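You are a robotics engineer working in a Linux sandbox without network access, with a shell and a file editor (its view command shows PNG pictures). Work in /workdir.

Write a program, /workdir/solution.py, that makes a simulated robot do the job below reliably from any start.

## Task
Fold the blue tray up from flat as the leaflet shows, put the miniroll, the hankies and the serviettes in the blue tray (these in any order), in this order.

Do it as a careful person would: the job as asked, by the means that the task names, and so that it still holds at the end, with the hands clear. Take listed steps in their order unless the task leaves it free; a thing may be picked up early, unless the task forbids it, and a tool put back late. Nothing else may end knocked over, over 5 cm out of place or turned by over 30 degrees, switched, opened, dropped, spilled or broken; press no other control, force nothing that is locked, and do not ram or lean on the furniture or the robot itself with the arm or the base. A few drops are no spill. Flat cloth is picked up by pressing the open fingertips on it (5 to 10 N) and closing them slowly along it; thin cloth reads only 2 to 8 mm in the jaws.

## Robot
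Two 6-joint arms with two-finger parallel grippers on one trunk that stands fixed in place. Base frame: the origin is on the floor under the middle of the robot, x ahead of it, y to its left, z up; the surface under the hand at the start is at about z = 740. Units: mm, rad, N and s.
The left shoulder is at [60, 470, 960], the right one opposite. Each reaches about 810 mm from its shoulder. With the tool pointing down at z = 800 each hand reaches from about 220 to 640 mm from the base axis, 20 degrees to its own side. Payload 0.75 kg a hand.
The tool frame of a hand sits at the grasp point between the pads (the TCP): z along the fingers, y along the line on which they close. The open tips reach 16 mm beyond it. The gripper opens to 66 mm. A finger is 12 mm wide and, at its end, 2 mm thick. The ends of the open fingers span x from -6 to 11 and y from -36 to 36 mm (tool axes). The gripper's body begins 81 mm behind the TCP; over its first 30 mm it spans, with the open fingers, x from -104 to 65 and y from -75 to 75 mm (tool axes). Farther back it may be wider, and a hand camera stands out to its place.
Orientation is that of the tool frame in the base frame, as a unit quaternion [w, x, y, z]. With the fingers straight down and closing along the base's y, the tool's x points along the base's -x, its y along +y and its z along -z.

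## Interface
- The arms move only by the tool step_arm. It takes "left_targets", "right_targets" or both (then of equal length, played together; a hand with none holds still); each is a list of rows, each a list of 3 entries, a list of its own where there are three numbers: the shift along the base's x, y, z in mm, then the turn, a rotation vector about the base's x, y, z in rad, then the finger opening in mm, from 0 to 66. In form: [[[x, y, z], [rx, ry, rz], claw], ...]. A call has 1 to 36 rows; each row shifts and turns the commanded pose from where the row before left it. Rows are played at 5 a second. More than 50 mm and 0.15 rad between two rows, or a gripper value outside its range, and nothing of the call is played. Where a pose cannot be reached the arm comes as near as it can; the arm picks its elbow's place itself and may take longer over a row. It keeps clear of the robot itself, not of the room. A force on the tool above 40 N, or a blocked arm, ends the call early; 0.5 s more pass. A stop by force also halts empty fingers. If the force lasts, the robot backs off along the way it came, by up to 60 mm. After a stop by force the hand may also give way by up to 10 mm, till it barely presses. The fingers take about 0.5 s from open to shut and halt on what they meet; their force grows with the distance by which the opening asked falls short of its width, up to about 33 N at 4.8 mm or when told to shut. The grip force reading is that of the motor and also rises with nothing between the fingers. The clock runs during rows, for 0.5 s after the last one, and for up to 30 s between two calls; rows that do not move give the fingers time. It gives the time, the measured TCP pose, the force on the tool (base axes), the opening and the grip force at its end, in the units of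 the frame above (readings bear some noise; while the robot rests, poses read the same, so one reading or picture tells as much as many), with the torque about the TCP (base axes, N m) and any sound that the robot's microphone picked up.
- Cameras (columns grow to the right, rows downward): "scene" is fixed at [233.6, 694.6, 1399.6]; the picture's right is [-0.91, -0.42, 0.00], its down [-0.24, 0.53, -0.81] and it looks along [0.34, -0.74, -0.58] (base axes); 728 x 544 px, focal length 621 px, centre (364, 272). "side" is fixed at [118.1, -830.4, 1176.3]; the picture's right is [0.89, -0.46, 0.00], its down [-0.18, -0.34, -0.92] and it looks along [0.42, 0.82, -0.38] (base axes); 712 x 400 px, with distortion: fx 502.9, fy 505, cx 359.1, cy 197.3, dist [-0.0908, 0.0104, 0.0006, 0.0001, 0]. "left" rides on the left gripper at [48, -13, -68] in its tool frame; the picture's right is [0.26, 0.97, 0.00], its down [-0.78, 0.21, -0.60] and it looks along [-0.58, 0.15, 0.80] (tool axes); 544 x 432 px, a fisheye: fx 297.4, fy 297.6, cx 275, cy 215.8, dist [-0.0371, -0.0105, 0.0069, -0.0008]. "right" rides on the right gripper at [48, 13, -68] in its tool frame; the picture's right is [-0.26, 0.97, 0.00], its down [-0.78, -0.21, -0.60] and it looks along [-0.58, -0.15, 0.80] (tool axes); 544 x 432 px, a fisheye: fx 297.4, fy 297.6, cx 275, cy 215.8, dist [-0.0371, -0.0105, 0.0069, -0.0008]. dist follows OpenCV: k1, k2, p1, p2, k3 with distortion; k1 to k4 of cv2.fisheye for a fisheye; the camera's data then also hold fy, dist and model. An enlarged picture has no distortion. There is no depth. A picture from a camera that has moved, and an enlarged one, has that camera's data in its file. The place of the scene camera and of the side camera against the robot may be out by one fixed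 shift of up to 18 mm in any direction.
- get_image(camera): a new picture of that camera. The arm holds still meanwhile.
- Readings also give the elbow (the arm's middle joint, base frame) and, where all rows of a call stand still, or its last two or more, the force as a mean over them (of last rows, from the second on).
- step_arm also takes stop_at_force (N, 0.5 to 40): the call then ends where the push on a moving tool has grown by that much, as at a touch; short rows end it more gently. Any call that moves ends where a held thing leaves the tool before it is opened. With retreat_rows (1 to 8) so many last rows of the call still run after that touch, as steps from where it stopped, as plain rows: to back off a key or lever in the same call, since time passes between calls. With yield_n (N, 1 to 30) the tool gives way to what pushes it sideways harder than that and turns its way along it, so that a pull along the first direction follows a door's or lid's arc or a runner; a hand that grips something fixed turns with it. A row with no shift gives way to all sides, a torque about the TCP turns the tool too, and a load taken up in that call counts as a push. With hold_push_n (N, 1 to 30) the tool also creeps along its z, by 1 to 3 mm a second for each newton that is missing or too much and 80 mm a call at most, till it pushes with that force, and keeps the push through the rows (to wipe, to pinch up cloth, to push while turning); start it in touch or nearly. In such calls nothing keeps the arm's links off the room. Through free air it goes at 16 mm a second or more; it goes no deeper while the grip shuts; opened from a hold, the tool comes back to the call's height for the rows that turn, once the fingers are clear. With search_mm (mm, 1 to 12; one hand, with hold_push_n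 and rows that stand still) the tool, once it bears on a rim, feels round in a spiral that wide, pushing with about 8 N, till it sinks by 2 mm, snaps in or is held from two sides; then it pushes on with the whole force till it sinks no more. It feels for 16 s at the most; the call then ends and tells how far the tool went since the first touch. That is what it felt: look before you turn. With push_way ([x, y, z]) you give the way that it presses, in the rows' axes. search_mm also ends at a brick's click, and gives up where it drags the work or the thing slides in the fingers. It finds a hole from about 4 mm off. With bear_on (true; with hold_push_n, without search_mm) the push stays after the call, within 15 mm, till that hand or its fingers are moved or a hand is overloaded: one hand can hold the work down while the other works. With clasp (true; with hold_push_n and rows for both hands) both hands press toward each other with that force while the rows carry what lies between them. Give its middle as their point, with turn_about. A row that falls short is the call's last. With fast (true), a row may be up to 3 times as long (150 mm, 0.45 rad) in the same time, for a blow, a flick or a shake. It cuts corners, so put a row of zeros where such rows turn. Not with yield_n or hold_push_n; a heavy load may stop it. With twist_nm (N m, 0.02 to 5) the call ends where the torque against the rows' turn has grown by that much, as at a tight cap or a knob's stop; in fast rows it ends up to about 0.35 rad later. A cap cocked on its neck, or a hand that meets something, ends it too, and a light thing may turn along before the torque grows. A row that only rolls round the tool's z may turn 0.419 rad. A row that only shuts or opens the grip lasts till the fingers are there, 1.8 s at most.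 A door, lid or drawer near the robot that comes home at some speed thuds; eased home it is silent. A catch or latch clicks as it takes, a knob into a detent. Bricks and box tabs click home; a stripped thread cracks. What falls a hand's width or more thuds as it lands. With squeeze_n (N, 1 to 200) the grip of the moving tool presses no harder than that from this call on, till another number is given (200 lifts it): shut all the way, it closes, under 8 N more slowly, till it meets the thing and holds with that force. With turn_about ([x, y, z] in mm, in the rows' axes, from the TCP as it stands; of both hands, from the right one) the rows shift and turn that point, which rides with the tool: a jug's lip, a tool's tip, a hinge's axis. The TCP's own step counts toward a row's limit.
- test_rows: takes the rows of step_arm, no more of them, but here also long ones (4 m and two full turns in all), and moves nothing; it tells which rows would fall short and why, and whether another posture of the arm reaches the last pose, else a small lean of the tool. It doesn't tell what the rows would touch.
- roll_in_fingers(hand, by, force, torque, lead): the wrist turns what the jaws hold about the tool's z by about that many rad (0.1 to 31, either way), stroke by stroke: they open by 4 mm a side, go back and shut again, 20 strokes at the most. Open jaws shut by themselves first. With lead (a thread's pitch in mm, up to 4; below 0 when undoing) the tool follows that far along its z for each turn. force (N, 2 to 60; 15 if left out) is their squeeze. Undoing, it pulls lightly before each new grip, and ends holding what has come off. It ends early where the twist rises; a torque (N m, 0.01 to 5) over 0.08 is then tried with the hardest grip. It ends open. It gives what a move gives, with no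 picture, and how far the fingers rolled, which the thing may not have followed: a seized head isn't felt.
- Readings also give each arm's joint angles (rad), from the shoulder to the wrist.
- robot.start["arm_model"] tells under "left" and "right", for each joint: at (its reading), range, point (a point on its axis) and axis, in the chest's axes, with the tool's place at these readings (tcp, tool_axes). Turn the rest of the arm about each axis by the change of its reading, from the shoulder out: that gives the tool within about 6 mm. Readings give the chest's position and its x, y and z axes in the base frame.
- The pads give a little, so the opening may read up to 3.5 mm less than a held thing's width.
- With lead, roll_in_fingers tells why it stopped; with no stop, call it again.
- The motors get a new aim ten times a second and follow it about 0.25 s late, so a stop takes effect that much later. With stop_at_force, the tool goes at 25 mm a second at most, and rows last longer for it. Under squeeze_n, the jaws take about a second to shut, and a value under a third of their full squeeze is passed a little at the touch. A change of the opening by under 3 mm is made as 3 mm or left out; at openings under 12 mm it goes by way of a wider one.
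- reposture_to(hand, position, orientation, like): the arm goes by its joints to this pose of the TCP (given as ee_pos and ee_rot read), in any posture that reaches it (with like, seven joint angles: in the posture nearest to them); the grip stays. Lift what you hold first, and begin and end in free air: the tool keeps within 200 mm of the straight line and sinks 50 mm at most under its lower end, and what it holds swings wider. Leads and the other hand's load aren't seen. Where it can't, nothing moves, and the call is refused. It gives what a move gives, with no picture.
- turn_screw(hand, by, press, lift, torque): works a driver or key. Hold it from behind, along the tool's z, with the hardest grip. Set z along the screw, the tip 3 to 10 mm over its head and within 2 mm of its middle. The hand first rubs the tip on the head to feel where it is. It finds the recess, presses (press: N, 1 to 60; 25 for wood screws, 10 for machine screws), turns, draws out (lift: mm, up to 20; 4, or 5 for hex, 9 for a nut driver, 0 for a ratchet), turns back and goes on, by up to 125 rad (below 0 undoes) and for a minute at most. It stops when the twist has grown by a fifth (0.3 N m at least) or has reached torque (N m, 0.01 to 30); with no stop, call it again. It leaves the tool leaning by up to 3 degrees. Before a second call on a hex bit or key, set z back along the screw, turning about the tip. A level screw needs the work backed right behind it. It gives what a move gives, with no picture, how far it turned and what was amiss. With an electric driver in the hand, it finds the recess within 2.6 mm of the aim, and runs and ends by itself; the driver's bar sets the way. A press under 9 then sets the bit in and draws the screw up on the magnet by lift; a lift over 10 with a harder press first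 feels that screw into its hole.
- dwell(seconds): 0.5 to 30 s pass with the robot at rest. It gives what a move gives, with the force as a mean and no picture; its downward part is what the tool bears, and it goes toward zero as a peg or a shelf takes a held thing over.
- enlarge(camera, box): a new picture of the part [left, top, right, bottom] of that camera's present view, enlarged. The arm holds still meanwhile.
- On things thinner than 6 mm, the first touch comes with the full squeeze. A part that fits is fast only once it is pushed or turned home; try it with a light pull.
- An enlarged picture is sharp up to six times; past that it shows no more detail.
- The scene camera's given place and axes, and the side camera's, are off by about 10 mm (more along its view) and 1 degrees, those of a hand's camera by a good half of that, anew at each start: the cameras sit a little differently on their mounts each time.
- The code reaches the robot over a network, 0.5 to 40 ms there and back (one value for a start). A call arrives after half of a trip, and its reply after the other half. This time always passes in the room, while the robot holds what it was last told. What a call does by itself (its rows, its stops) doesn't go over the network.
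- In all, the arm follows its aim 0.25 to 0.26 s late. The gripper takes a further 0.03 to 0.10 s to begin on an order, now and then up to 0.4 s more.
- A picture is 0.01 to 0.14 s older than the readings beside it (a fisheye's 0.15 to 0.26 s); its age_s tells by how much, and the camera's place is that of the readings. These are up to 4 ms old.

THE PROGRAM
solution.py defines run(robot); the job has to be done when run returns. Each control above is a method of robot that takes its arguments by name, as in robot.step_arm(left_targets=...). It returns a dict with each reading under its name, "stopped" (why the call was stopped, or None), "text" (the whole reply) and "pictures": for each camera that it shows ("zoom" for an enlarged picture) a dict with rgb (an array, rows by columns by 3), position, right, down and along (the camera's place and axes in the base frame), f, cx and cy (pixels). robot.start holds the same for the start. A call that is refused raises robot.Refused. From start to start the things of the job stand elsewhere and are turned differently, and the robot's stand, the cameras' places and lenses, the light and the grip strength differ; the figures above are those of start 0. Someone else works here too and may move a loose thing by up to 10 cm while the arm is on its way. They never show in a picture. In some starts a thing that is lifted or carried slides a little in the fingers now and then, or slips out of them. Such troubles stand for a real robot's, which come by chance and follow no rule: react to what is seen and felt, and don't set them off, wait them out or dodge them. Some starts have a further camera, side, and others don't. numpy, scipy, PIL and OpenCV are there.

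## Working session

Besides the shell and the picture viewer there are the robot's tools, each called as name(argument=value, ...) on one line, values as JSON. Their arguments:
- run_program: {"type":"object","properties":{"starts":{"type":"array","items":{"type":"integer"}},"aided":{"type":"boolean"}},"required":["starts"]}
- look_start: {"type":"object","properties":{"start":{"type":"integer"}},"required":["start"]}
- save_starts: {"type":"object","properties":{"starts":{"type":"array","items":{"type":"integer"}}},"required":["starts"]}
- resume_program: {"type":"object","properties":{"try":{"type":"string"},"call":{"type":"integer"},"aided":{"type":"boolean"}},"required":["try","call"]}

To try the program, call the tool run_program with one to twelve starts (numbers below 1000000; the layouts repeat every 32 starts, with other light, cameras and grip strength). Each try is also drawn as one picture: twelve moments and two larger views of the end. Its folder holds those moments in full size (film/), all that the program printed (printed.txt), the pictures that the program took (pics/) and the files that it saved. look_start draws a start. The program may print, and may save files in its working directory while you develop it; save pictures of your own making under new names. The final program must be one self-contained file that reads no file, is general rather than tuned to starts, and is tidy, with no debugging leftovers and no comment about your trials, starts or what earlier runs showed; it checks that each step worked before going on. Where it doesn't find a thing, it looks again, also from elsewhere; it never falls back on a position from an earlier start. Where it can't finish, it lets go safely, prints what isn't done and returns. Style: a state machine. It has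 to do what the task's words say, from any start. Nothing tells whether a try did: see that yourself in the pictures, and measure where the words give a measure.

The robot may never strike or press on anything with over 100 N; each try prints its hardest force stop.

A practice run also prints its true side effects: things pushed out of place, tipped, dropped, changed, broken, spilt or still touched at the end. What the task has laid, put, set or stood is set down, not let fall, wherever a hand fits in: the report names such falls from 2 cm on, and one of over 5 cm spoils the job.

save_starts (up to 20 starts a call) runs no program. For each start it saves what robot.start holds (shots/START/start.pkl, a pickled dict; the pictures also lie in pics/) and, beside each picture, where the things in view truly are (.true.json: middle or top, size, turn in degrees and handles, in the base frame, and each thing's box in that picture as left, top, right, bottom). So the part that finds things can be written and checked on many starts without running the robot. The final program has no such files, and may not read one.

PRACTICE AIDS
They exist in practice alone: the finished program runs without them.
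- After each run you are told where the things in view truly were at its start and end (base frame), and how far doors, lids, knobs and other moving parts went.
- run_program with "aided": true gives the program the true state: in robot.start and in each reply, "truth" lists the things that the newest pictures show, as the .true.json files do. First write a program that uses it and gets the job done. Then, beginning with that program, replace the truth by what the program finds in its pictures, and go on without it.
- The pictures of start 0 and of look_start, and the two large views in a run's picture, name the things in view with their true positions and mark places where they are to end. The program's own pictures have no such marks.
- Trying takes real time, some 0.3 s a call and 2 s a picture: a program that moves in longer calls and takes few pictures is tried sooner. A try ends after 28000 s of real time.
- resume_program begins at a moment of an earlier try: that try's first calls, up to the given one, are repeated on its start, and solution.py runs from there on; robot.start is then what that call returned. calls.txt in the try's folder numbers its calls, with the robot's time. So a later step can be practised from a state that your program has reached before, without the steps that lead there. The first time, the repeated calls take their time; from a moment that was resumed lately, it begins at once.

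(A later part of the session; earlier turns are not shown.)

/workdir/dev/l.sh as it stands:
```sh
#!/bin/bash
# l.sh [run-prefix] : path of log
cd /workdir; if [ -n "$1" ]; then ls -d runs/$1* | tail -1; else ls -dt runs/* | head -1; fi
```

```bash
cd /workdir; cat src/f_job.py
```

```text
# ---------------------------------------------------------------- the job

# Per hand, about the blank: distance to its side, height, azimuth, lean and tilt.
CALIBRATION_VIEWS = ((170, 200, 90, 0, 0), (190, 140, 110, 15, 20), (170, 150, 180, -15, -25),
                     (190, 150, 180, 15, 10), (170, 170, -135, 25, 0), (165, 150, -90, 30, 15),
                     (160, 135, -90, 10, -15))
# Per hand, over its side of the table: x, distance to its side, height, lean and tilt.
SURVEY_VIEWS = ((280, 330, 280, 0, 0), (420, 430, 260, 0, -15), (380, 230, 240, 10, 0), (260, 470, 250, 25, 10))
FLOOR_END, RIM_HEIGHT = 100.0, 66.0


class GiveUp(Exception):
    """The job cannot be finished."""


class Job:
    """The state machine: each state is a method that returns the next one."""

    def __init__(self, robot):
        self.robot = robot
        self.tray = Tray()
        self.hands = Hands(robot, self.tray)
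        self.arms = self.hands.arms
        self.cameras = {"scene": Camera(), **{hand: Camera(arm) for hand, arm in self.arms.items()}}
        self.pictures = [Picture(robot.start["pictures"][name], camera) for name, camera in self.cameras.items()]
        self.things = [Thing("hankies", "green", (105, 50, 26)), Thing("serviettes", "orange", (100, 52, 36)),
                       Thing("miniroll", "purple", (52, 52, 98), is_round=True)]
        self.table = self.step = self.goal = self.thing = self.grip = None
        self.outcomes = [{}]
        self.done, self.packed = set(), []
        self.tries = collections.Counter()

    def run(self):
        state = self.survey
        while state:
            try:
                state = self.enter(state)
            except (GiveUp, self.robot.Refused) as reason:
                return self.abandon(reason)

    def enter(self, state):
        try:
            return state()
        except Jolt:
            self.count("recovering from a jolt or a slip", 14)
            return self.recover

    def count(self, what, limit):
        """Numbers the attempts at something, from 0, and gives up past the limit."""
        self.tries[what] += 1
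        if self.tries[what] > limit:
            raise GiveUp(f"too many attempts at {what}")
        return self.tries[what] - 1

    # ------------------------------------------------------------ looking

    def photograph(self, names=("scene", *SIDE)):
        return [Picture(self.robot.get_image(camera=name)["pictures"][name], self.cameras[name]) for name in names]

    def view_table(self, number):
        x, y, z, lean, tilt = SURVEY_VIEWS[number % len(SURVEY_VIEWS)]
        self.hands.travel({hand: (np.array([x, side * y, TABLE + z]), posture(-X, lean, side * tilt), 66)
                           for hand, side in SIDE.items()})
        return self.photograph()

    def watch_pose(self, hand):
        """Beside the tray, out of the other hand's way, with the tray in view."""
        return self.hands.based((-60, SIDE[hand] * 215, 170), posture(-X, 0, -SIDE[hand] * 25), 66)

    def locate(self, pictures, outcomes, loose):
        """Fits each outcome (new angles of some creases) and keeps the best, the first one favoured."""
        before, found = self.tray.state.copy(), []
        changed = np.array([any(hinge in outcome for outcome in outcomes) for hinge in HINGES])
        for outcome in outcomes:
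            self.tray.state[:] = before
            for hinge, angle in outcome.items():
                self.tray[hinge] = angle
            if loose > 10:
                climb(self.tray.state, np.r_[loose, loose, loose / 200, np.zeros(len(HINGES))],
                      lambda: self.tray.overlap(pictures), 3, loyalty=150)
            doubt = np.r_[8, 8, 0.05, rad(np.where(changed, 8, 0.7))]
            Fit(self.tray, self.tray.state.copy(), doubt, pictures).run((14, 8, 4, 3))
            found.append((self.tray.overlap(pictures) + 500 * (not found), self.tray.state.copy()))
        self.tray.state[:] = max(found, key=lambda entry: entry[0])[1]
        good, bad = self.tray.agreement(pictures)
        return good > 25 and bad < 0.25 * good

    def look(self, outcomes=({},), loose=0):
        """Updates the tray and the things from new pictures; looks from elsewhere if they don't fit."""
        before = self.tray.state.copy()
        self.pictures = self.photograph()
        for number in range(len(SURVEY_VIEWS)):
            if self.locate(self.pictures, outcomes, loose):
                break
            self.tray.state[:] = before
            find_tray(self.tray, self.pictures)
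            if self.locate(self.pictures, outcomes, 30):
                break
            self.tray.state[:] = before
            self.pictures = self.view_table(number)
        else:
            raise GiveUp("the tray is not to be made out")
        for thing in self.things:
            if thing not in self.packed and (not thing.known or thing.gone_from(self.pictures)):
                thing.known = thing.find(self.pictures, self.table)

    def survey(self):
        """Finds the blank and, from its known outline, the errors of the arms and cameras."""
        number = self.count("finding the blank", 4)
        pictures = self.pictures + self.view_table(number)
        self.pictures = []
        find_tray(self.tray, pictures)
        fit = lambda reaches: Fit(self.tray, self.tray.state.copy(), np.r_[40, 40, 0.2, np.full(len(HINGES), 1e-4)],
                                  pictures, calibrating=True).run(reaches)
        fit((40, 30, 20, 12, 6))
        if self.tray.agreement(pictures)[0] < 60:
            return self.survey
        for y, z, azimuth, lean, tilt in CALIBRATION_VIEWS:
            paths = {}
            for hand, side in SIDE.items():
                R = posture(level(rad(side * azimuth)), lean, side * tilt)
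                tip = self.tray.at(0, 0, z) + [-25, side * y, 0] + R[:, 2] * [100, 100, 0]
                paths[hand] = [(self.arms[hand].reachable(tip, R, 555), R)]
            self.hands.go(paths, rest=2)
            pictures += self.photograph(SIDE)
        fit((20, 12, 6, 3, 3))
        good, bad = self.tray.agreement(pictures)
        if bad > 0.06 * good:
            return self.survey
        self.table = Table(pictures, self.tray)
        for thing in self.things:
            thing.known = thing.find(pictures[:6], self.table)
        return self.decide

    def search(self):
        """Looks round the table for things that are not where they were."""
        missing = [thing for thing in self.things if not thing.known]
        pictures = self.view_table(self.count("finding the " + missing[0].name, 10))
        for thing in missing:
            thing.known = thing.find(pictures, self.table)
        return self.decide

    # ------------------------------------------------------------ deciding

    def loose_things(self):
        return [thing for thing in self.things if thing not in self.packed]

    def phases(self):
        """What is left to do, in the leaflet's order, after breaking the creases of the flat flaps."""
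        tray, both = self.tray, (-1, 1)
        overfold = lambda sx: min(147 + 3 * self.tries["top", sx], 159)
        packing = Step("pack")
        for thing in self.loose_things():
            packing.poses += pack_step(thing, SIDE[self.hand_for(thing)],
                                       (60,) if thing.is_round else (-50, 22)).poses
        phases = [[[crease_step(("wall", sx), sy) for sy in both] for sx in both]
                  + [[crease_step(("inner", sy), sy)] for sy in both],
                  [[wall_step(sx, sy, max(tray["wall", sx], 8), overfold(sx)) for sy in both] for sx in both],
                  [[ear_step(sx, sy, max(tray["wall", sx], 80), min(tray["ear", sx, sy], 80))]
                   for sy in both for sx in both],
                  [[end_step(sy, tray["outer", sy], tray["top", sy], tray["inner", sy])] for sy in both],
                  [[packing]] if packing.poses else []]
        phases = [[job for job in phase if (job[0].kind, job[0].part) not in self.done] for phase in phases]
        return [phase for phase in phases if phase]

    def decide(self):
        """Takes the next step that has room where the tray lies; else makes room."""
        if not all(thing.known for thing in self.things):
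            return self.search
        phases = self.phases()
        if not phases:
            return self.finish
        last, dragged = self.step and self.step.hand, self.step and self.step.kind == "drag"
        room = Room(self.tray, self.table, self.loose_things() if len(phases) > 1 else [])
        steps = [step for job in phases[0] for step in job]
        self.step = max(steps, key=lambda step: min(room.here(step).min(), 0) + 0.01 * (step.hand == last))
        if room.here(self.step).min() < (-6 if dragged else 0) and not self.packed:
            self.goal, gain, in_the_way = room.choose(phases)
            if in_the_way:
                self.thing = in_the_way[0]
                return self.fetch
            if gain > room.here(self.step).min() + 3:
                self.step = room.drag()
        if self.step.kind == "pack":
            self.goal = None
            self.thing = min(self.loose_things(), key=lambda thing: (
                thing.is_round, not self.in_tray(thing), norm(thing.at() - SHOULDER[self.hand_for(thing)])))
            return self.fetch
        return self.approach

    # ------------------------------------------------------------ folding

    def approach(self):
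        """Brings the hands over their places, looks once more and holds the card down."""
        step, hands = self.step, self.hands
        self.outcomes = [{}]
        holds = {hand: pose for hand, pose in step.holds.items()
                 if step.kind == "drag" or not np.array_equal(hands.pressing.get(hand), pose[0])}
        goals = {hand: hands.based(*pose) for hand, pose in holds.items()}
        if step.hand:
            goals[step.hand] = hands.based(*step.poses[0][1:])
        hands.travel(goals)
        if holds:
            scene = lambda: np.r_[self.tray.at(0, 240, 0), self.tray.at(0, -240, 0),
                                  *(thing.at() for thing in self.things)]
            before = scene()
            self.look()
            if abs(scene() - before).max() > 15 or not all(thing.known for thing in self.things):
                self.count("reaching things that move", 12)
                return self.decide
            hands.press(holds, 6 if step.kind == "drag" else 8)
        if step.hand:
            hands.descend(step)
        return {"drag": self.drag, "crease": self.crease, "wall": self.raise_wall,
                "ear": self.fold_ear, "end": self.close_end}[step.kind]

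    def drag(self):
        self.count("sliding the tray", 16)
        self.hands.drag(self.step.holds, self.goal)
        self.hands.rise(SIDE)
        self.look(loose=25)
        return self.decide

    def crease(self):
        hinge = self.step.part
        number = self.count(f"creasing {hinge}", 8)
        self.outcomes = [{hinge: 10}]
        squeeze, force = (14, 12) if hinge[0] == "wall" else (12, 10)
        self.hands.crease(self.step, (2.5, 4.5, 1, 6.5)[number % 4], squeeze, force)
        return self.check

    def raise_wall(self):
        hinge = self.step.part
        self.count(f"raising {hinge}", 7)
        ears = [("ear", hinge[1], sy) for sy in (-1, 1)]
        self.outcomes = [{hinge: wall, **{ear: min(splay, self.tray[ear]) for ear in ears}}
                         for wall, splay in ((90, -25), (75, -5), (50, 0), (28, 0), (8, 0))]
        self.hands.raise_wall(self.step)
        return self.check

    def fold_ear(self):
        hinge = self.step.part
        self.count(f"folding {hinge}", 5)
        self.outcomes = [{hinge: angle} for angle in (40, self.tray[hinge], 90)]
        if self.hands.fold_ear(self.step):
            self.outcomes.reverse()
        return self.check

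    def close_end(self):
        sy = self.step.part[1]
        self.count(f"closing end {sy}", 6)
        self.outcomes = [dict(zip((("outer", sy), ("top", sy), ("inner", sy)), angles))
                         for angles in ((55, 55, 55), (49, 50, 17), (43, 0, 17), (0, 0, 10), (90, 84, 96))]
        if self.hands.close_end(self.step):
            self.outcomes.reverse()
        return self.check

    def check(self):
        """Looks at what the step has done; a step that fell short stays on the list."""
        step, tray = self.step, self.tray
        self.hands.rise([step.hand])
        self.look(self.outcomes)
        angle, sy = tray[step.part], step.part[-1]
        worked = {"crease": angle > 10, "wall": angle > 84, "ear": angle > 68,
                  "end": angle > 80 and tray["outer", sy] > 80}[step.kind]
        if worked:
            self.done.add((step.kind, step.part))
        elif step.kind == "wall" and angle > 60:
            self.tries["top", step.part[1]] += 1
        elif step.kind == "wall" and angle < 20 or step.kind == "end" and tray["outer", sy] < 10 and angle < 7:
            self.done.discard(("crease", step.part))
        return self.decide

    # ------------------------------------------------------------ packing

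    def hand_for(self, thing):
        if self.in_tray(thing):
            return "left" if thing.is_round else "right"
        return min(SIDE, key=lambda hand: norm(thing.at() - SHOULDER[hand]))

    def in_tray(self, thing):
        return bool((abs(self.tray.local(thing.at())[:2]) < (WALL_HINGE, FLOOR_END)).all())

    def grasp(self, thing, hand):
        """Fingertips, level way of the hand's back and its lean for a thing; whether that is in reach."""
        back = unit((SHOULDER[hand] - thing.at()) * [1, 1, 0])
        free_to_turn = thing.is_round and thing.upright
        if not free_to_turn:
            back = level(thing.state[2]) * np.copysign(1, level(thing.state[2]) @ back)
        for lean in (12, 22, 32, 42) if free_to_turn else (12, 22):
            tip = thing.at(0, grip_height(thing) + CARD * self.in_tray(thing)) - back * 9 * np.tan(rad(lean))
            if self.arms[hand].stretch(tip, posture(back, -lean)) < REACH:
                return tip, back, lean, True
        return tip, back, lean, False

    def fetch(self):
        """Looks at the thing from close by and picks it up, or first pulls it into reach."""
        thing, hands = self.thing, self.hands
        self.count("picking up the " + thing.name, 12)
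        self.outcomes = [{}]
        hand = self.hand_for(thing)
        tip, back, lean, _ = self.grasp(thing, hand)
        R, before = posture(back, -lean), thing.at()
        hands.travel({hand: (tip - R[:, 2] * 125, R, 66), OTHER[hand]: self.watch_pose(OTHER[hand])})
        thing.known = thing.find(self.photograph([hand, "scene"]), self.table)
        if not thing.known or norm(thing.at() - before) > 25:
            return self.decide
        tip, back, lean, in_reach = self.grasp(thing, hand)
        if not in_reach:
            return self.pull
        if norm(back - unit(R[:, 0] * [1, 1, 0])) > 0.4:
            return self.decide
        hands.go({hand: [(None, None, min(thing.size[1] + (10 if self.in_tray(thing) else 16), 66))]})
        if not hands.take(hand, tip, posture(back, -lean), thing.size[1]):
            return self.recover
        self.grip = hand, back, lean
        return self.set_aside if self.goal is not None else self.set_in_tray

    def pull(self):
        thing = self.thing
        hand = self.hand_for(thing)
        way = (SHOULDER[hand] - thing.at()) * [1, 1, 0]
        for lean in (25, 35, 45):
            tip, R = thing.at(0, thing.size[2] + 6 * np.sin(rad(lean))), posture(unit(way), -lean)
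            if self.arms[hand].stretch(tip, R) < REACH:
                break
        if thing.upright or self.arms[hand].stretch(tip, R) > REACH + 20:
            raise GiveUp(f"the {thing.name} lie out of reach")
        shift = unit(way) * (norm(way) - REACH + 25)
        self.hands.travel({hand: (tip, R, 0)})
        self.hands.pull(hand, tip, R, shift)
        thing.state[:2] += shift[:2]
        return self.fetch

    def set_aside(self):
        """Puts the held thing where the folding will not reach it."""
        thing, (hand, *_) = self.thing, self.grip
        arm = self.arms[hand]
        spot = self.table.free_spot(thing, [other for other in self.things if other is not thing],
                                    [self.tray, self.tray.moved(self.goal)], SHOULDER[hand])
        start, goal = arm.tip, arm.tip + spot - thing.at()
        self.hands.carry(hand, [(start + Z * 46,), (goal + Z * 46,), (goal + Z * 10,)], 20)
        self.hands.carry(hand, [(goal - Z * 2,)], 3)
        self.hands.let_go(hand, 14)
        thing.state[:2] = spot[:2]
        self.hands.rise([hand])
        self.look()
        return self.decide

    def slot(self, thing):
        """Where along the tray to lower a thing, and where to slide it before letting go."""
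        filled = max([self.tray.local(other.hull())[:, 1].max() for other in self.packed], default=-FLOOR_END)
        half = thing.size[1] / 2
        if thing.is_round:
            return (min((filled + FLOOR_END) / 2, FLOOR_END - half - (6 if thing.upright else 17)),) * 2
        if not self.packed:
            return (half + 24 - FLOOR_END,) * 2
        snug = sum(other.size[1] for other in self.packed) + 15 + half - FLOOR_END
        return min(filled + 21 + half, FLOOR_END - 22 - half), snug

    def set_in_tray(self):
        """Carries the held thing low to the tray, looks, lifts it over the wall and sets it down."""
        thing, hands, tray = self.thing, self.hands, self.tray
        hand, back, lean = self.grip
        arm, height = self.arms[hand], grip_height(thing)

        def pose(y, above):
            way = unit((SHOULDER[hand] - tray.at(0, y, 0)) * [1, 1, 0])
            way = way if thing.is_round and thing.upright else -tray.axes[:, 0]
            return tray.at(0, y, CARD + height + above) - way * 9 * np.tan(rad(lean)), posture(way, -lean)

        high = RIM_HEIGHT + 14
        start = np.r_[arm.tip[:2], TABLE + height + (high if self.in_tray(thing) else 45)]
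        line = np.linspace(start, np.r_[pose(0, 0)[0][:2], start[2]], 60)
        outside = np.linalg.norm(np.maximum(abs(tray.local(line)[:, :2]) - (WALL_HINGE, END_HINGE), 0), axis=1) > 85
        hands.carry(hand, [(arm.reachable(start, arm.R, REACH + 10),)], 12)
        if outside.any():
            hands.carry(hand, [(line[outside][-1], pose(0, 0)[1])], 25, rest=1)
            self.look()
        lower_at, leave_at = self.slot(thing)
        hands.carry(hand, [(np.r_[arm.tip[:2], pose(0, high)[0][2]],), pose(lower_at, high)], 22, free=True)
        hands.carry(hand, [pose(lower_at, 10), pose(lower_at, 4)], 12)
        if arm.lag()[2] > 14:
            self.count("lowering the " + thing.name, 4)
            hands.carry(hand, [pose(lower_at, high)], 15, rest=1)
            thing.state[:2] = arm.tip[:2]
            self.look()
            return self.set_in_tray
        hands.carry(hand, [pose(leave_at, 3), pose(leave_at, -2)], 4)
        hands.let_go(hand)
        thing.state[:] = *tray.at(0, leave_at, 0)[:2], tray.state[2]
        return self.check_packed

    def check_packed(self):
        """A thing counts as packed when it is seen in the tray, leaving room for the others."""
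        thing, hand = self.thing, self.grip[0]
        self.hands.rise([hand])
        self.hands.travel({hand: self.hands.based((-25, SIDE[hand] * 25, 160), posture(-X, 0), 66)})
        self.look()
        for other in [*self.packed, thing]:
            other.known = other.find(self.pictures, self.table)
        self.packed = [other for other in self.packed if not other.known or self.in_tray(other)]
        filled = self.tray.local(thing.hull())[:, 1].max()
        needed = sum(other.size[1] + 6 for other in self.loose_things() if other is not thing)
        if thing.known and self.in_tray(thing) and (thing.is_round or filled + needed < FLOOR_END):
            self.packed.append(thing)
        return self.decide

    # ------------------------------------------------------------ ending

    def open_hands(self):
        """Sets down what is still held, opens both hands a little and lifts them."""
        for hand, arm in self.arms.items():
            if self.hands.body.carrying and hand == self.grip[0] and arm.width > 20:
                floor = RIM_HEIGHT if self.in_tray(self.thing) else 0
                self.hands.body.carrying = False
                self.hands.go({hand: [(np.r_[arm.tip[:2], TABLE + grip_height(self.thing)],)]}, 6)
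        self.hands.body.carrying = False
        self.hands.go({hand: [(None, None, min(max(arm.width + 10, 14), 66), NO_PUSH), (None,)]
                       for hand, arm in self.arms.items()}, squeeze_n=200)
        self.hands.rise(SIDE)

    def recover(self):
        """After a jolt, a slip or a missed grip: lets go, rises and takes stock."""
        self.open_hands()
        if self.table is None:
            return self.survey
        if self.thing and self.thing not in self.packed:
            self.thing.known = False
        self.look(self.outcomes, loose=25)
        return self.decide

    def finish(self):
        """With the hands clear, makes sure that all three things are in the tray."""
        self.hands.travel({hand: self.watch_pose(hand) for hand in SIDE})
        self.look()
        self.packed = [thing for thing in self.packed
                       if not thing.find(self.pictures, self.table) or self.in_tray(thing)]
        if self.loose_things():
            return self.decide
        print("The tray is folded; the miniroll, the hankies and the serviettes are in it.")

    def abandon(self, reason):
        try:
            self.open_hands()
        except (Jolt, self.robot.Refused):
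            pass
        folded = all(("end", ("inner", sy)) in self.done for sy in (-1, 1))
        left = ["folding the tray"] * (not folded) + ["packing the " + thing.name for thing in self.loose_things()]
        print(f"Stopped: {reason}. Not done: {', '.join(left)}.")


def run(robot):
    Job(robot).run()
```

```bash
cd /workdir; cat dev/wrap.py dev/b.sh dev/g.sh; grep -n "def end" dev/ops.py; ls runs | tail -12
```

```text
# ======== development wrapper
import pickle, base64, traceback, time as _time, sys as _sys
np.set_printoptions(precision=1, suppress=True, linewidth=250, floatmode='fixed', sign=' ')
RESUME = None
STOP_AT = None
PATCH = ''
_NAMES = {('wall', -1): 'front wall', ('wall', 1): 'back wall'}
for _sy, _s in ((1, 'left'), (-1, 'right')):
    _NAMES |= {('ear', -1, _sy): _s + ' front ear', ('ear', 1, _sy): _s + ' back ear', ('outer', _sy): _s + ' outer wall', ('top', _sy): _s + ' wall top', ('inner', _sy): _s + ' inner wall'}
class Spy:
    def __init__(s, robot):
        s.r = robot; s.start = robot.start; s.Refused = robot.Refused; s.n = 0; s.T = {}; s.t = 0; s.job = None; s.fresh = set(); s.f = open('log.txt', 'w', buffering=1); s.note(robot.start); s.npic = 0; s.g = open('moves.pkl', 'wb')
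    def log(s, *a): print(*a, file=s.f)
    def note(s, r):
        s.t = r.get('t', s.t); s.fresh = set()
        for t in r.get('truth') or []: s.T[t['name']] = t; s.fresh.add(t['name'])
        extra = [l for l in r.get('text', '').split('\n') if l and not l.startswith(('left_', 'right_', 't:', 'chest', 'left joints', 'right joints', 'stops so far'))]
        if extra and 'left_ee_pos' in r and s.n: s.log('     !!', ' | '.join(extra)[:300])
        return r
    def step_arm(s, **k):
        s.n += 1; r = s.r.step_arm(**k)
        pickle.dump((s.n, k, {a: b for a, b in r.items() if a != 'pictures'}, {h: (m.q, m.offset, m.heading, m.push, m.sent, m.tip) for h, m in s.job.arms.items()}), s.g); s.g.flush()
        return s.note(r)
    def dwell(s, **k): s.n += 1; return s.note(s.r.dwell(**k))
    def get_image(s, **k): s.n += 1; s.npic += 1; return s.note(s.r.get_image(**k))
    def angles(s, belief=None):
        o = ''
        for h, n in _NAMES.items():
            t = s.T.get('blue tray ' + n); a = t['now'] if t else 0; b = belief[h] if belief else 0
            if abs(a) > 1.5 or abs(b) > 1.5: o += ' ' + ''.join(x[0] for x in n.split()) + '=%.0f' % a + ('/%.0f' % b if belief else '')
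        return o
def run(robot):
    import types; m = types.ModuleType('solmod'); m.__dict__.update(globals()); _sys.modules['solmod'] = m
    for c in list(globals().values()):
        if isinstance(c, type) and c.__module__ == __name__: c.__module__ = 'solmod'
    spy = Spy(robot)
    if RESUME:
        job = Job.__new__(Job); spy.n, spy.T, d = pickle.loads(base64.b64decode(RESUME)); job.__dict__ = d
        job.robot = job.hands.body.robot = spy; job.hands.go = job.hands.body.go; job.survey = job.decide; job.hands.body.take(robot.start) if 'left_ee_pos' in robot.start else 0
    else: job = Job(spy)
    exec(PATCH); spy.job = job; body = job.hands.body; go0 = body.go; w0 = _time.time()
    def go(paths, *a, **k):
        try: go0(paths, *a, **k)
        finally:
            f = _sys._getframe(1)
            while f.f_code.co_name in ('<lambda>', 'follow', 'carry'): f = f.f_back
            A = job.tray.axes; o = '   %3d t%.0f %s' % (spy.n, spy.t, f.f_code.co_name)
            for h in paths:
                m = job.arms[h]; o += ' %s%s lag%s r%.1f F%s q%.1f w%.1f' % (h[0], job.tray.local(m.where()), m.lag() @ A, deg(norm(turn_of(m.axes() @ m.R.T))), np.round(m.force @ A).astype(int), (m.torque @ np.cross(Z, -A @ job.step.outward) if f.f_code.co_name == 'crease' else norm(m.torque)), m.width) + (' p%.0f' % norm(m.push) if norm(m.push) else '')
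            spy.log(o + (spy.angles() if f.f_code.co_name in ('crease', 'raise_wall', 'fold_ear', 'close_end') else ''))
    job.hands.go = go
    def report():
        t = spy.T.get('blue tray'); s = job.tray.state; o = '  SEE tray %s' % (s[:3] * [1, 1, 57.3])
        if t: o += ' err %s' % np.r_[s[:2] - t['centre'][:2], wrapped(deg(s[2]) - t['yaw'] - 90, 180)]
        o += spy.angles(job.tray)
        if job.pictures: o += ' agree %s' % [tuple(map(int, job.tray.agreement([p]))) for p in job.pictures[:3]]
        for k in job.things:
            t = spy.T.get(k.name); o += ' | %s%s' % (k.name[0], '' if k.known else '?') + ('%s' % np.round(k.state[:2] - t['centre'][:2]).astype(int) if t else '%s' % np.round(k.state[:2])) + ('' if k.size == k.rests[0] else 'R')
        spy.log(o)
    look0 = job.look; nlook = [0]
    def look(*a, **k):
        before = job.tray.state.copy(); th = [(t.state.copy(), t.size, t.known) for t in job.things]
        try: look0(*a, **k)
        finally:
            report(); pickle.dump((before, a, k, job.tray.state.copy(), dict(spy.T), [(p.data, p.camera, p.q) for p in job.pictures], th), open('look_%03d.pkl' % spy.n, 'wb'))
    job.look = look
    enter0 = job.enter
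    def enter(state):
        name = state.__name__; st = job.step
        spy.log('%d t%.0f w%.0f STATE %s' % (spy.n, spy.t, _time.time() - w0, name), (st.kind, st.part, st.hand) if st and name == 'approach' else '', job.goal * [1, 1, 57.3] if name == 'drag' else '', job.thing.name if name == 'fetch' else '')
        if name == 'decide':
            d = {k: v for k, v in job.__dict__.items() if k not in ('robot', 'look', 'enter', 'survey')}; d['pictures'] = []; d['step'] = Step(st.kind, st.part, st.hand) if st else None
            body.robot = None; job.hands.go = None
            open('ck_%03d.txt' % spy.n, 'w').write(base64.b64encode(pickle.dumps((spy.n, spy.T, d))).decode()); body.robot = spy; job.hands.go = go
        if STOP_AT and STOP_AT(job, name, spy): raise GiveUp('development stop')
        nxt = enter0(state)
        if name == 'survey':
            report()
            for h, m in job.arms.items(): spy.log('  cal', h, deg(m.offset), job.cameras[h].error[:3])
            spy.log('  edge', job.table and job.table.edge)
        if name == 'fetch': report()
        return nxt
    job.enter = enter
    try: job.run()
    except Exception: spy.log(traceback.format_exc()); print(traceback.format_exc()[-900:])
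    print('t', spy.t, 'calls', spy.n, 'pics', spy.npic, {k: v for k, v in job.tries.items() if v > 1})
#!/bin/bash
# b.sh final | b.sh [STOP_AT lambda] [checkpoint file]
cd /workdir; cat src/*.py > solution.py
if [ "$1" != final ]; then
  cat dev/wrap.py >> solution.py
  [ -n "$1" ] && echo "STOP_AT = lambda job, name, spy: $1" >> solution.py
  [ -n "$2" ] && echo "RESUME = '$(cat $2)'" >> solution.py
  [ -n "$3" ] && echo "PATCH = '''$3'''" >> solution.py
fi
python3 -c "import ast;ast.parse(open('solution.py').read())" && wc -l solution.py
#!/bin/bash
# g.sh FROM TO [run]: compact log between call numbers
f=$(/workdir/dev/l.sh $3); awk -v a=${1:-0} -v b=${2:-9999} '{n=($1 ~ /^[0-9]+$/)?$1+0:n} n>=a && n<=b' /workdir/$f/log.txt | sed -E 's/ +/ /g; s/\[ /[/g; s/ \(the readings are.*//' | cut -c1-${W:-190}
97:def end(g,h,xh):
222:def end(g,h,xh):
296:def end(g,h,xh):
319:def end(g,h,xh):
344:def end(g,h,xh):
367:def end(g,h,xh):
046_start7
047_start11
047_start13
047_start19
047_start22
047_start30
047_start6
048_start128
049_start128
050_start128
051_start128
052_start128
```

```bash
cd /workdir; awk '/^def end/{c++} c>0' dev/ops.py | tail -90; cat dev/d0.py
```

```text
    def seg(tag,*K,n=3,pic=True,**kw):
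        K=np.array(K,float); W=[]
        for a,b in zip(K,K[1:]):
            for i in range(1,n+1):
                k=a+(b-a)*i/n; t=rad(k[:3].sum()); F=k[6]*(g.T@np.array([0,-sy*np.sin(t),np.cos(t)]))
                W.append(at(chain(*k[:4],2.5),k[4],round(k[5]))+(F,))
        for i in range(3):
            if not g.go(**{h:W},v=7,**kw)['stopped']: break
            W=W[-1:]
        g.log(tag,h)
        if pic: g.snap('side',P(0,sy*100,40),130)
    K=[(20,11,32,48,30,0,0),(35,12,34,42,26,18,0),(52,12,36,34,20,44,0),(70,12,36,26,14,66,0),(88,12,40,18,10,66,2),(90,22,48,12,8,66,5),(88,52,44,12,6,66,6),(88,80,38,13,4,66,6),
       (90,88,42,28,2,58,2),(90,90,55,42,0,42,1),(90,90,70,46,0,27,0),(90,90,84,46,0,14,0)]
    seg('e1',*K[:5],pic=False); seg('e2',*K[4:6],pic=False); seg('e3',*K[5:7],pic=False); seg('e4',*K[6:8]); seg('e5',*K[7:10]); seg('e6',*K[9:12],pic=False)
    g.go(**{h:[(P(0,sy*105,19),RR(0),0)]},v=3,squeeze_n=14,rest=1); g.log('pinch',h)
    g.go(**{h:[(P(0,sy*105,15),None,None,-Z*8)]},v=2); g.log('seat',h); g.snap('side',P(0,sy*100,40),130)
    g.go(**{h:[(None,None,None,[0,0,0]),(None,None,30),(None,),(g.ctip(h)+Z*70,)]},v=15,squeeze_n=200); g.log('ended'); g.set_tray(); g.snap('side',P(0,sy*100,40),130)
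def end(g,h,xh):
    P=g.P; sy=SIDE[h]; g.point(h,[0,0,16])
    RR=lambda l:post(g,0,-sy*l,xh)
    def at(p,l): return (P(0,sy*p[0],p[1]),RR(l),0)
    o=P(0,sy*250,4); above(g,h,o,RR(30),0,850); g.go(**{h:[(o,)]},v=6,free=True)
    g.go(**{h:[at(p,30) for p in ((234,4),(205,11))]},v=6); g.log('end0',h)
    g.go(**{h:[at(chain(12,8,28,15,3),30)]},v=6); g.log('end1',h); g.snap('side',P(0,sy*100,40),130)
    def seg(tag,*K,n=3,pic=True,**kw):
        K=np.array(K,float); W=[]
        for a,b in zip(K,K[1:]):
            for i in range(1,n+1):
                k=a+(b-a)*i/n; t=rad(k[:3].sum()); F=k[5]*(g.T@np.array([0,-sy*np.sin(t),np.cos(t)]))
                W.append(at(chain(*k[:4],2.5),k[4])+(F,))
        r=g.go(**{h:W},v=7,**kw); g.log(tag,h)
        if pic: g.snap('side',P(0,sy*100,40),130)
        return r['stopped']
    K=[(12,8,28,15,30,0),(30,4,20,15,30,0),(50,3,18,15,30,0),(70,3,18,15,28,0),(90,3,18,15,26,0),(90,13,42,15,25,4),(90,45,40,15,22,5),(88,85,35,16,18,5),
       (90,88,45,28,12,2),(90,90,58,40,2,2),(90,90,72,46,-10,2),(90,90,90,49,-20,4)]
    for tag,a,b,pic in (('e1',0,5,0),('e2',4,6,0),('e3',5,7,0),('e4',6,8,1),('e5',7,10,0),('e6',9,11,0),('e7',10,12,1)):
        if seg(tag,*K[a:b],pic=pic): break
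    else:
        g.go(**{h:[(P(0,sy*101,12),None,None,g.T@Y_*sy*7-Z*3)]},v=2); g.log('seat',h); g.snap('side',P(0,sy*100,40),130)
    g.go(**{h:[(None,None,None,[0,0,0]),(P(0,sy*75,25),),(P(0,sy*70,130),RR(0))]},v=15); g.log('ended'); g.set_tray(); g.snap('side',P(0,sy*100,40),130)
def end(g,h,xh):
    P=g.P; sy=SIDE[h]; g.point(h,[0,0,16])
    RR=lambda l:post(g,0,-sy*l,xh)
    def key(p,l,w,f,F=(0,0)): return np.array([p[0]-f*w/2*np.cos(rad(l)),p[1]+f*w/2*np.sin(rad(l)),l,w,*F])
    def ch(h1,h2,h3,s,l,w,f,N=0,o=2.5):
        t=rad(h1+h2+h3); return key(chain(h1,h2,h3,s,o),l,w,f,(-N*np.sin(t),N*np.cos(t)))
    wp=lambda k:(P(0,sy*k[0],k[1]),RR(k[2]),round(k[3]),g.T@np.array([0,sy*k[4],k[5]]))
    cur=[None]
    def seg(tag,*K,v=7,pic=False,**kw):
        W=[]
        for b in K:
            a=cur[0]; n=int(max(1,np.ceil(np.hypot(*(b-a)[:2])/v),np.ceil(abs(b-a)[3]/9),np.ceil(abs(b-a)[2]/6)))
            W+=[wp(a+(b-a)*i/n) for i in range(1,n+1)]; cur[0]=b
        for i in range(3):
            r=g.go(**{h:W},v=v+1,w=.14,**kw)
            if not r['stopped']: break
            if 'passed its limit' in r['text']: g.log(tag+' STOP',h); raise SystemExit
            W=W[-1:]
        g.log(tag,h)
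        if pic: g.snap('side',P(0,sy*100,40),130)
    face=np.array([np.sin(rad(17)),np.cos(rad(17))])
    cur[0]=k=key((250,3),12,66,1); above(g,h,wp(k)[0],RR(12),66,850); g.go(**{h:[wp(k)]},v=6,free=True)
    seg('A',key((238,3),12,66,1),*[key(chain(*a,62,3)-14*face,12,66,1) for a in ((2,6,20),(6,9,25),(15,11,31))],v=5)
    seg('B',*[ch(a,11,c,48,12,66,1) for a,c in ((22,32),(35,33),(50,34),(65,35),(78,36),(90,38))],v=12)
    seg('C',*[ch(a,b,c,48,l,66,1) for a,b,c,l in ((75,6,28,14),(60,3,22,16),(45,0,17,18),(38,0,14,18))],ch(40,0,17,15,18,66,1,o=14),v=16)
    seg('D',*[ch(a,b,c,15,l,66,1,N) for a,b,c,l,N in ((48,1,18,18,0),(62,3,20,14,1),(76,5,23,10,1),(90,10,28,6,3))],v=8)
    seg('E1',ch(90,30,32,15,5,66,1,4),ch(90,50,35,15,4,66,1,4),v=3)
    seg('E2',ch(90,70,38,15,2,66,1,4),ch(90,88,42,15,0,66,1,4),v=3)
    seg('F1',ch(88,70,35,15,0,66,1,0),ch(70,62,30,18,0,66,1,0,o=12),key((112,120),0,66,1),v=12)
    seg('F2',key((132,120),0,66,-1),ch(48,52,26,46,0,66,-1,o=12),v=16)
    seg('G0',*[ch(a,b,c,46,0,66,-1,N) for a,b,c,N in ((50,54,27,0),(65,58,31,1),(80,64,35,1),(90,72,40,1))],v=8)
    seg('G1',*[ch(90,b,c,45,0,w,-1,1) for b,c,w in ((80,45,56),(85,55,44))],v=6)
    seg('G2',*[ch(90,b,c,46,l,w,-1,N) for b,c,l,w,N in ((85,70,0,34,1),)],v=4)
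    cur[0]=key((103,21),0,0,0); g.go(**{h:[wp(cur[0])]},v=3,rest=1); g.log('pinch',h)
    h2=lambda:g.truth['blue tray %s wall top'%h]['now']
    for n in (15,8,4,2):
        g.go(**{h:[(P(0,sy*105,21),),(None,),(None,)]},squeeze_n=n); g.log('sq%d ff%.0f'%(n,g.last[h+'_finger_force']),h)
    for n in (4,8,14):
        g.go(**{h:[(g.ctip(h)-Z*5,),(None,)]},v=2,squeeze_n=n); g.log('drag%d'%n,h)
    z=g.loc(g.tip(h))[2]
    if h2()<85:
        g.go(**{h:[(P(0,sy*105,z+1),)]},squeeze_n=25)
        for l in (5,10,15,20):
            k=key((100.8,z-l/5),-l,8+(65-z)*np.sin(rad(l)),-1,(0,-4)); k[3]=0
            g.go(**{h:[wp(k)]},w=.03); g.log('roll%d q%s'%(l,g.last[h+'_ft_torque']),h)
            if h2()>88: break
    g.snap('side',P(0,sy*100,40),130)
    for n in (8,3): g.go(**{h:[(None,None,None,[0,0,0]),(None,)]},squeeze_n=n); g.log('ease',h)
    g.go(**{h:[(None,None,g.last[h+'_grip_width']+6)]},squeeze_n=200); g.log('open',h)
    g.go(**{h:[(None,None,36),(None,),(g.ctip(h)+Z*80,)]},v=15); g.log('ended'); g.set_tray(); g.snap('side',P(0,sy*100,40),130)
import pickle,sys,time,glob,json
sys.path.insert(0,'dev'); from geo import start,truth; from v1 import true_tray
exec(''.join(open(f).read() for f in sorted(glob.glob('src/*.py'))))
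np.set_printoptions(precision=1,suppress=True,linewidth=220,floatmode='fixed',sign=' ')
FLAT=np.r_[40,40,.2,np.full(12,1e-4)]
def load(s):
    log,pics,T=pickle.load(open(f'runs/047_start{s}/cal.pkl','rb')); S=start(s)
    arms={h:Arm(h,S) for h in SIDE}; cams={h:Camera(arms[h]) for h in SIDE}; cams['scene']=Camera(); P=[]
    A=lambda c:(lambda u,_,v:u@v)(*np.linalg.svd(np.c_[c['right'],c['down'],c['along']]))
    for h,c,_ in pics:
        if h in arms:
            a=arms[h]; p0,R0=Arm(h,S).read_pose; m=R0.T@(S['pictures'][h]['position']-p0); M=R0.T@A(S['pictures'][h]); R=A(c)@M.T
            a.read_q=a.solve(c['position']-R@m,R)
        P.append(Picture(c,cams[h]))
    return arms,cams,P
def load0(s):
    S=start(s); arms={h:Arm(h,S) for h in SIDE}; cams={h:Camera(arms[h]) for h in SIDE}; cams['scene']=Camera()
    return arms,cams,[Picture(S['pictures'][c],cams[c]) for c in ('scene','left','right')]
def things(): return [Thing('hankies','green',(105,50,26)),Thing('serviettes','orange',(100,52,36)),Thing('miniroll','purple',(52,52,98),True)]
def paintim(p,w=375):
    im=p.data['rgb'].copy(); m=im//3; m[p.wood]=(110,80,30); m[p.blue]=(0,0,200)
    for n,c in (('orange',(255,120,0)),('green',(0,255,0)),('purple',(255,0,255))): m[p.paint[n]]=c
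    return np.vstack([cv2.resize(x,(w,int(w*.78)),interpolation=cv2.INTER_AREA) for x in (im,m)])[...,::-1]
def drawim(tray,p,w=380,th=()):
    im=p.data['rgb'].copy(); k,px,n=tray.silhouette(p); k2,_,_=tray.match(p,3)
    for i,u in zip(k,px): cv2.circle(im,tuple((u*16).astype(int)),32,(0,255,0) if i in k2 else (255,0,0),-1,cv2.LINE_AA,4)
    for t in th: cv2.polylines(im,[cv2.convexHull(np.clip(p.project(t.hull()),-2000,2000).astype(np.int32))],True,(255,255,0),1)
    return cv2.resize(im,(w,int(w*.79)),interpolation=cv2.INTER_AREA)[...,::-1]
def tile(ims,cols,f='my/a.png'):
    ims=list(ims)
    while len(ims)%cols: ims.append(ims[0]*0)
    cv2.imwrite(f,np.vstack([np.hstack(ims[i:i+cols]) for i in range(0,len(ims),cols)]))
import types
_m=types.ModuleType('solmod'); _m.__dict__.update(globals()); sys.modules['solmod']=_m
NAMES = {('wall', -1): 'front wall', ('wall', 1): 'back wall'}
for _sy, _s in ((1, 'left'), (-1, 'right')):
    NAMES |= {('ear', -1, _sy): _s + ' front ear', ('ear', 1, _sy): _s + ' back ear', ('outer', _sy): _s + ' outer wall', ('top', _sy): _s + ' wall top', ('inner', _sy): _s + ' inner wall'}
def looked(run,n=None):
    f=glob.glob(f'runs/{run}*/look_{n:03d}.pkl')[0] if n is not None else run
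    before,a,k,after,T,P,th=pickle.load(open(f,'rb')); pics=[]
    for d,c,q in P:
        if c.arm: c.arm.read_q=q
        pics.append(Picture(d,c))
    tr=Tray(); tr.state=after.copy(); tt=Tray(); t=T.get('blue tray')
    if t:
        tt.state[:3]=*t['centre'][:2],rad(wrapped(t['yaw']+90,180))
        for h,nm in NAMES.items(): tt[h]=T.get('blue tray '+nm,{}).get('now',0)
    return types.SimpleNamespace(before=before,a=a,k=k,tray=tr,true=tt,T=T,pics=pics,th=th)
```

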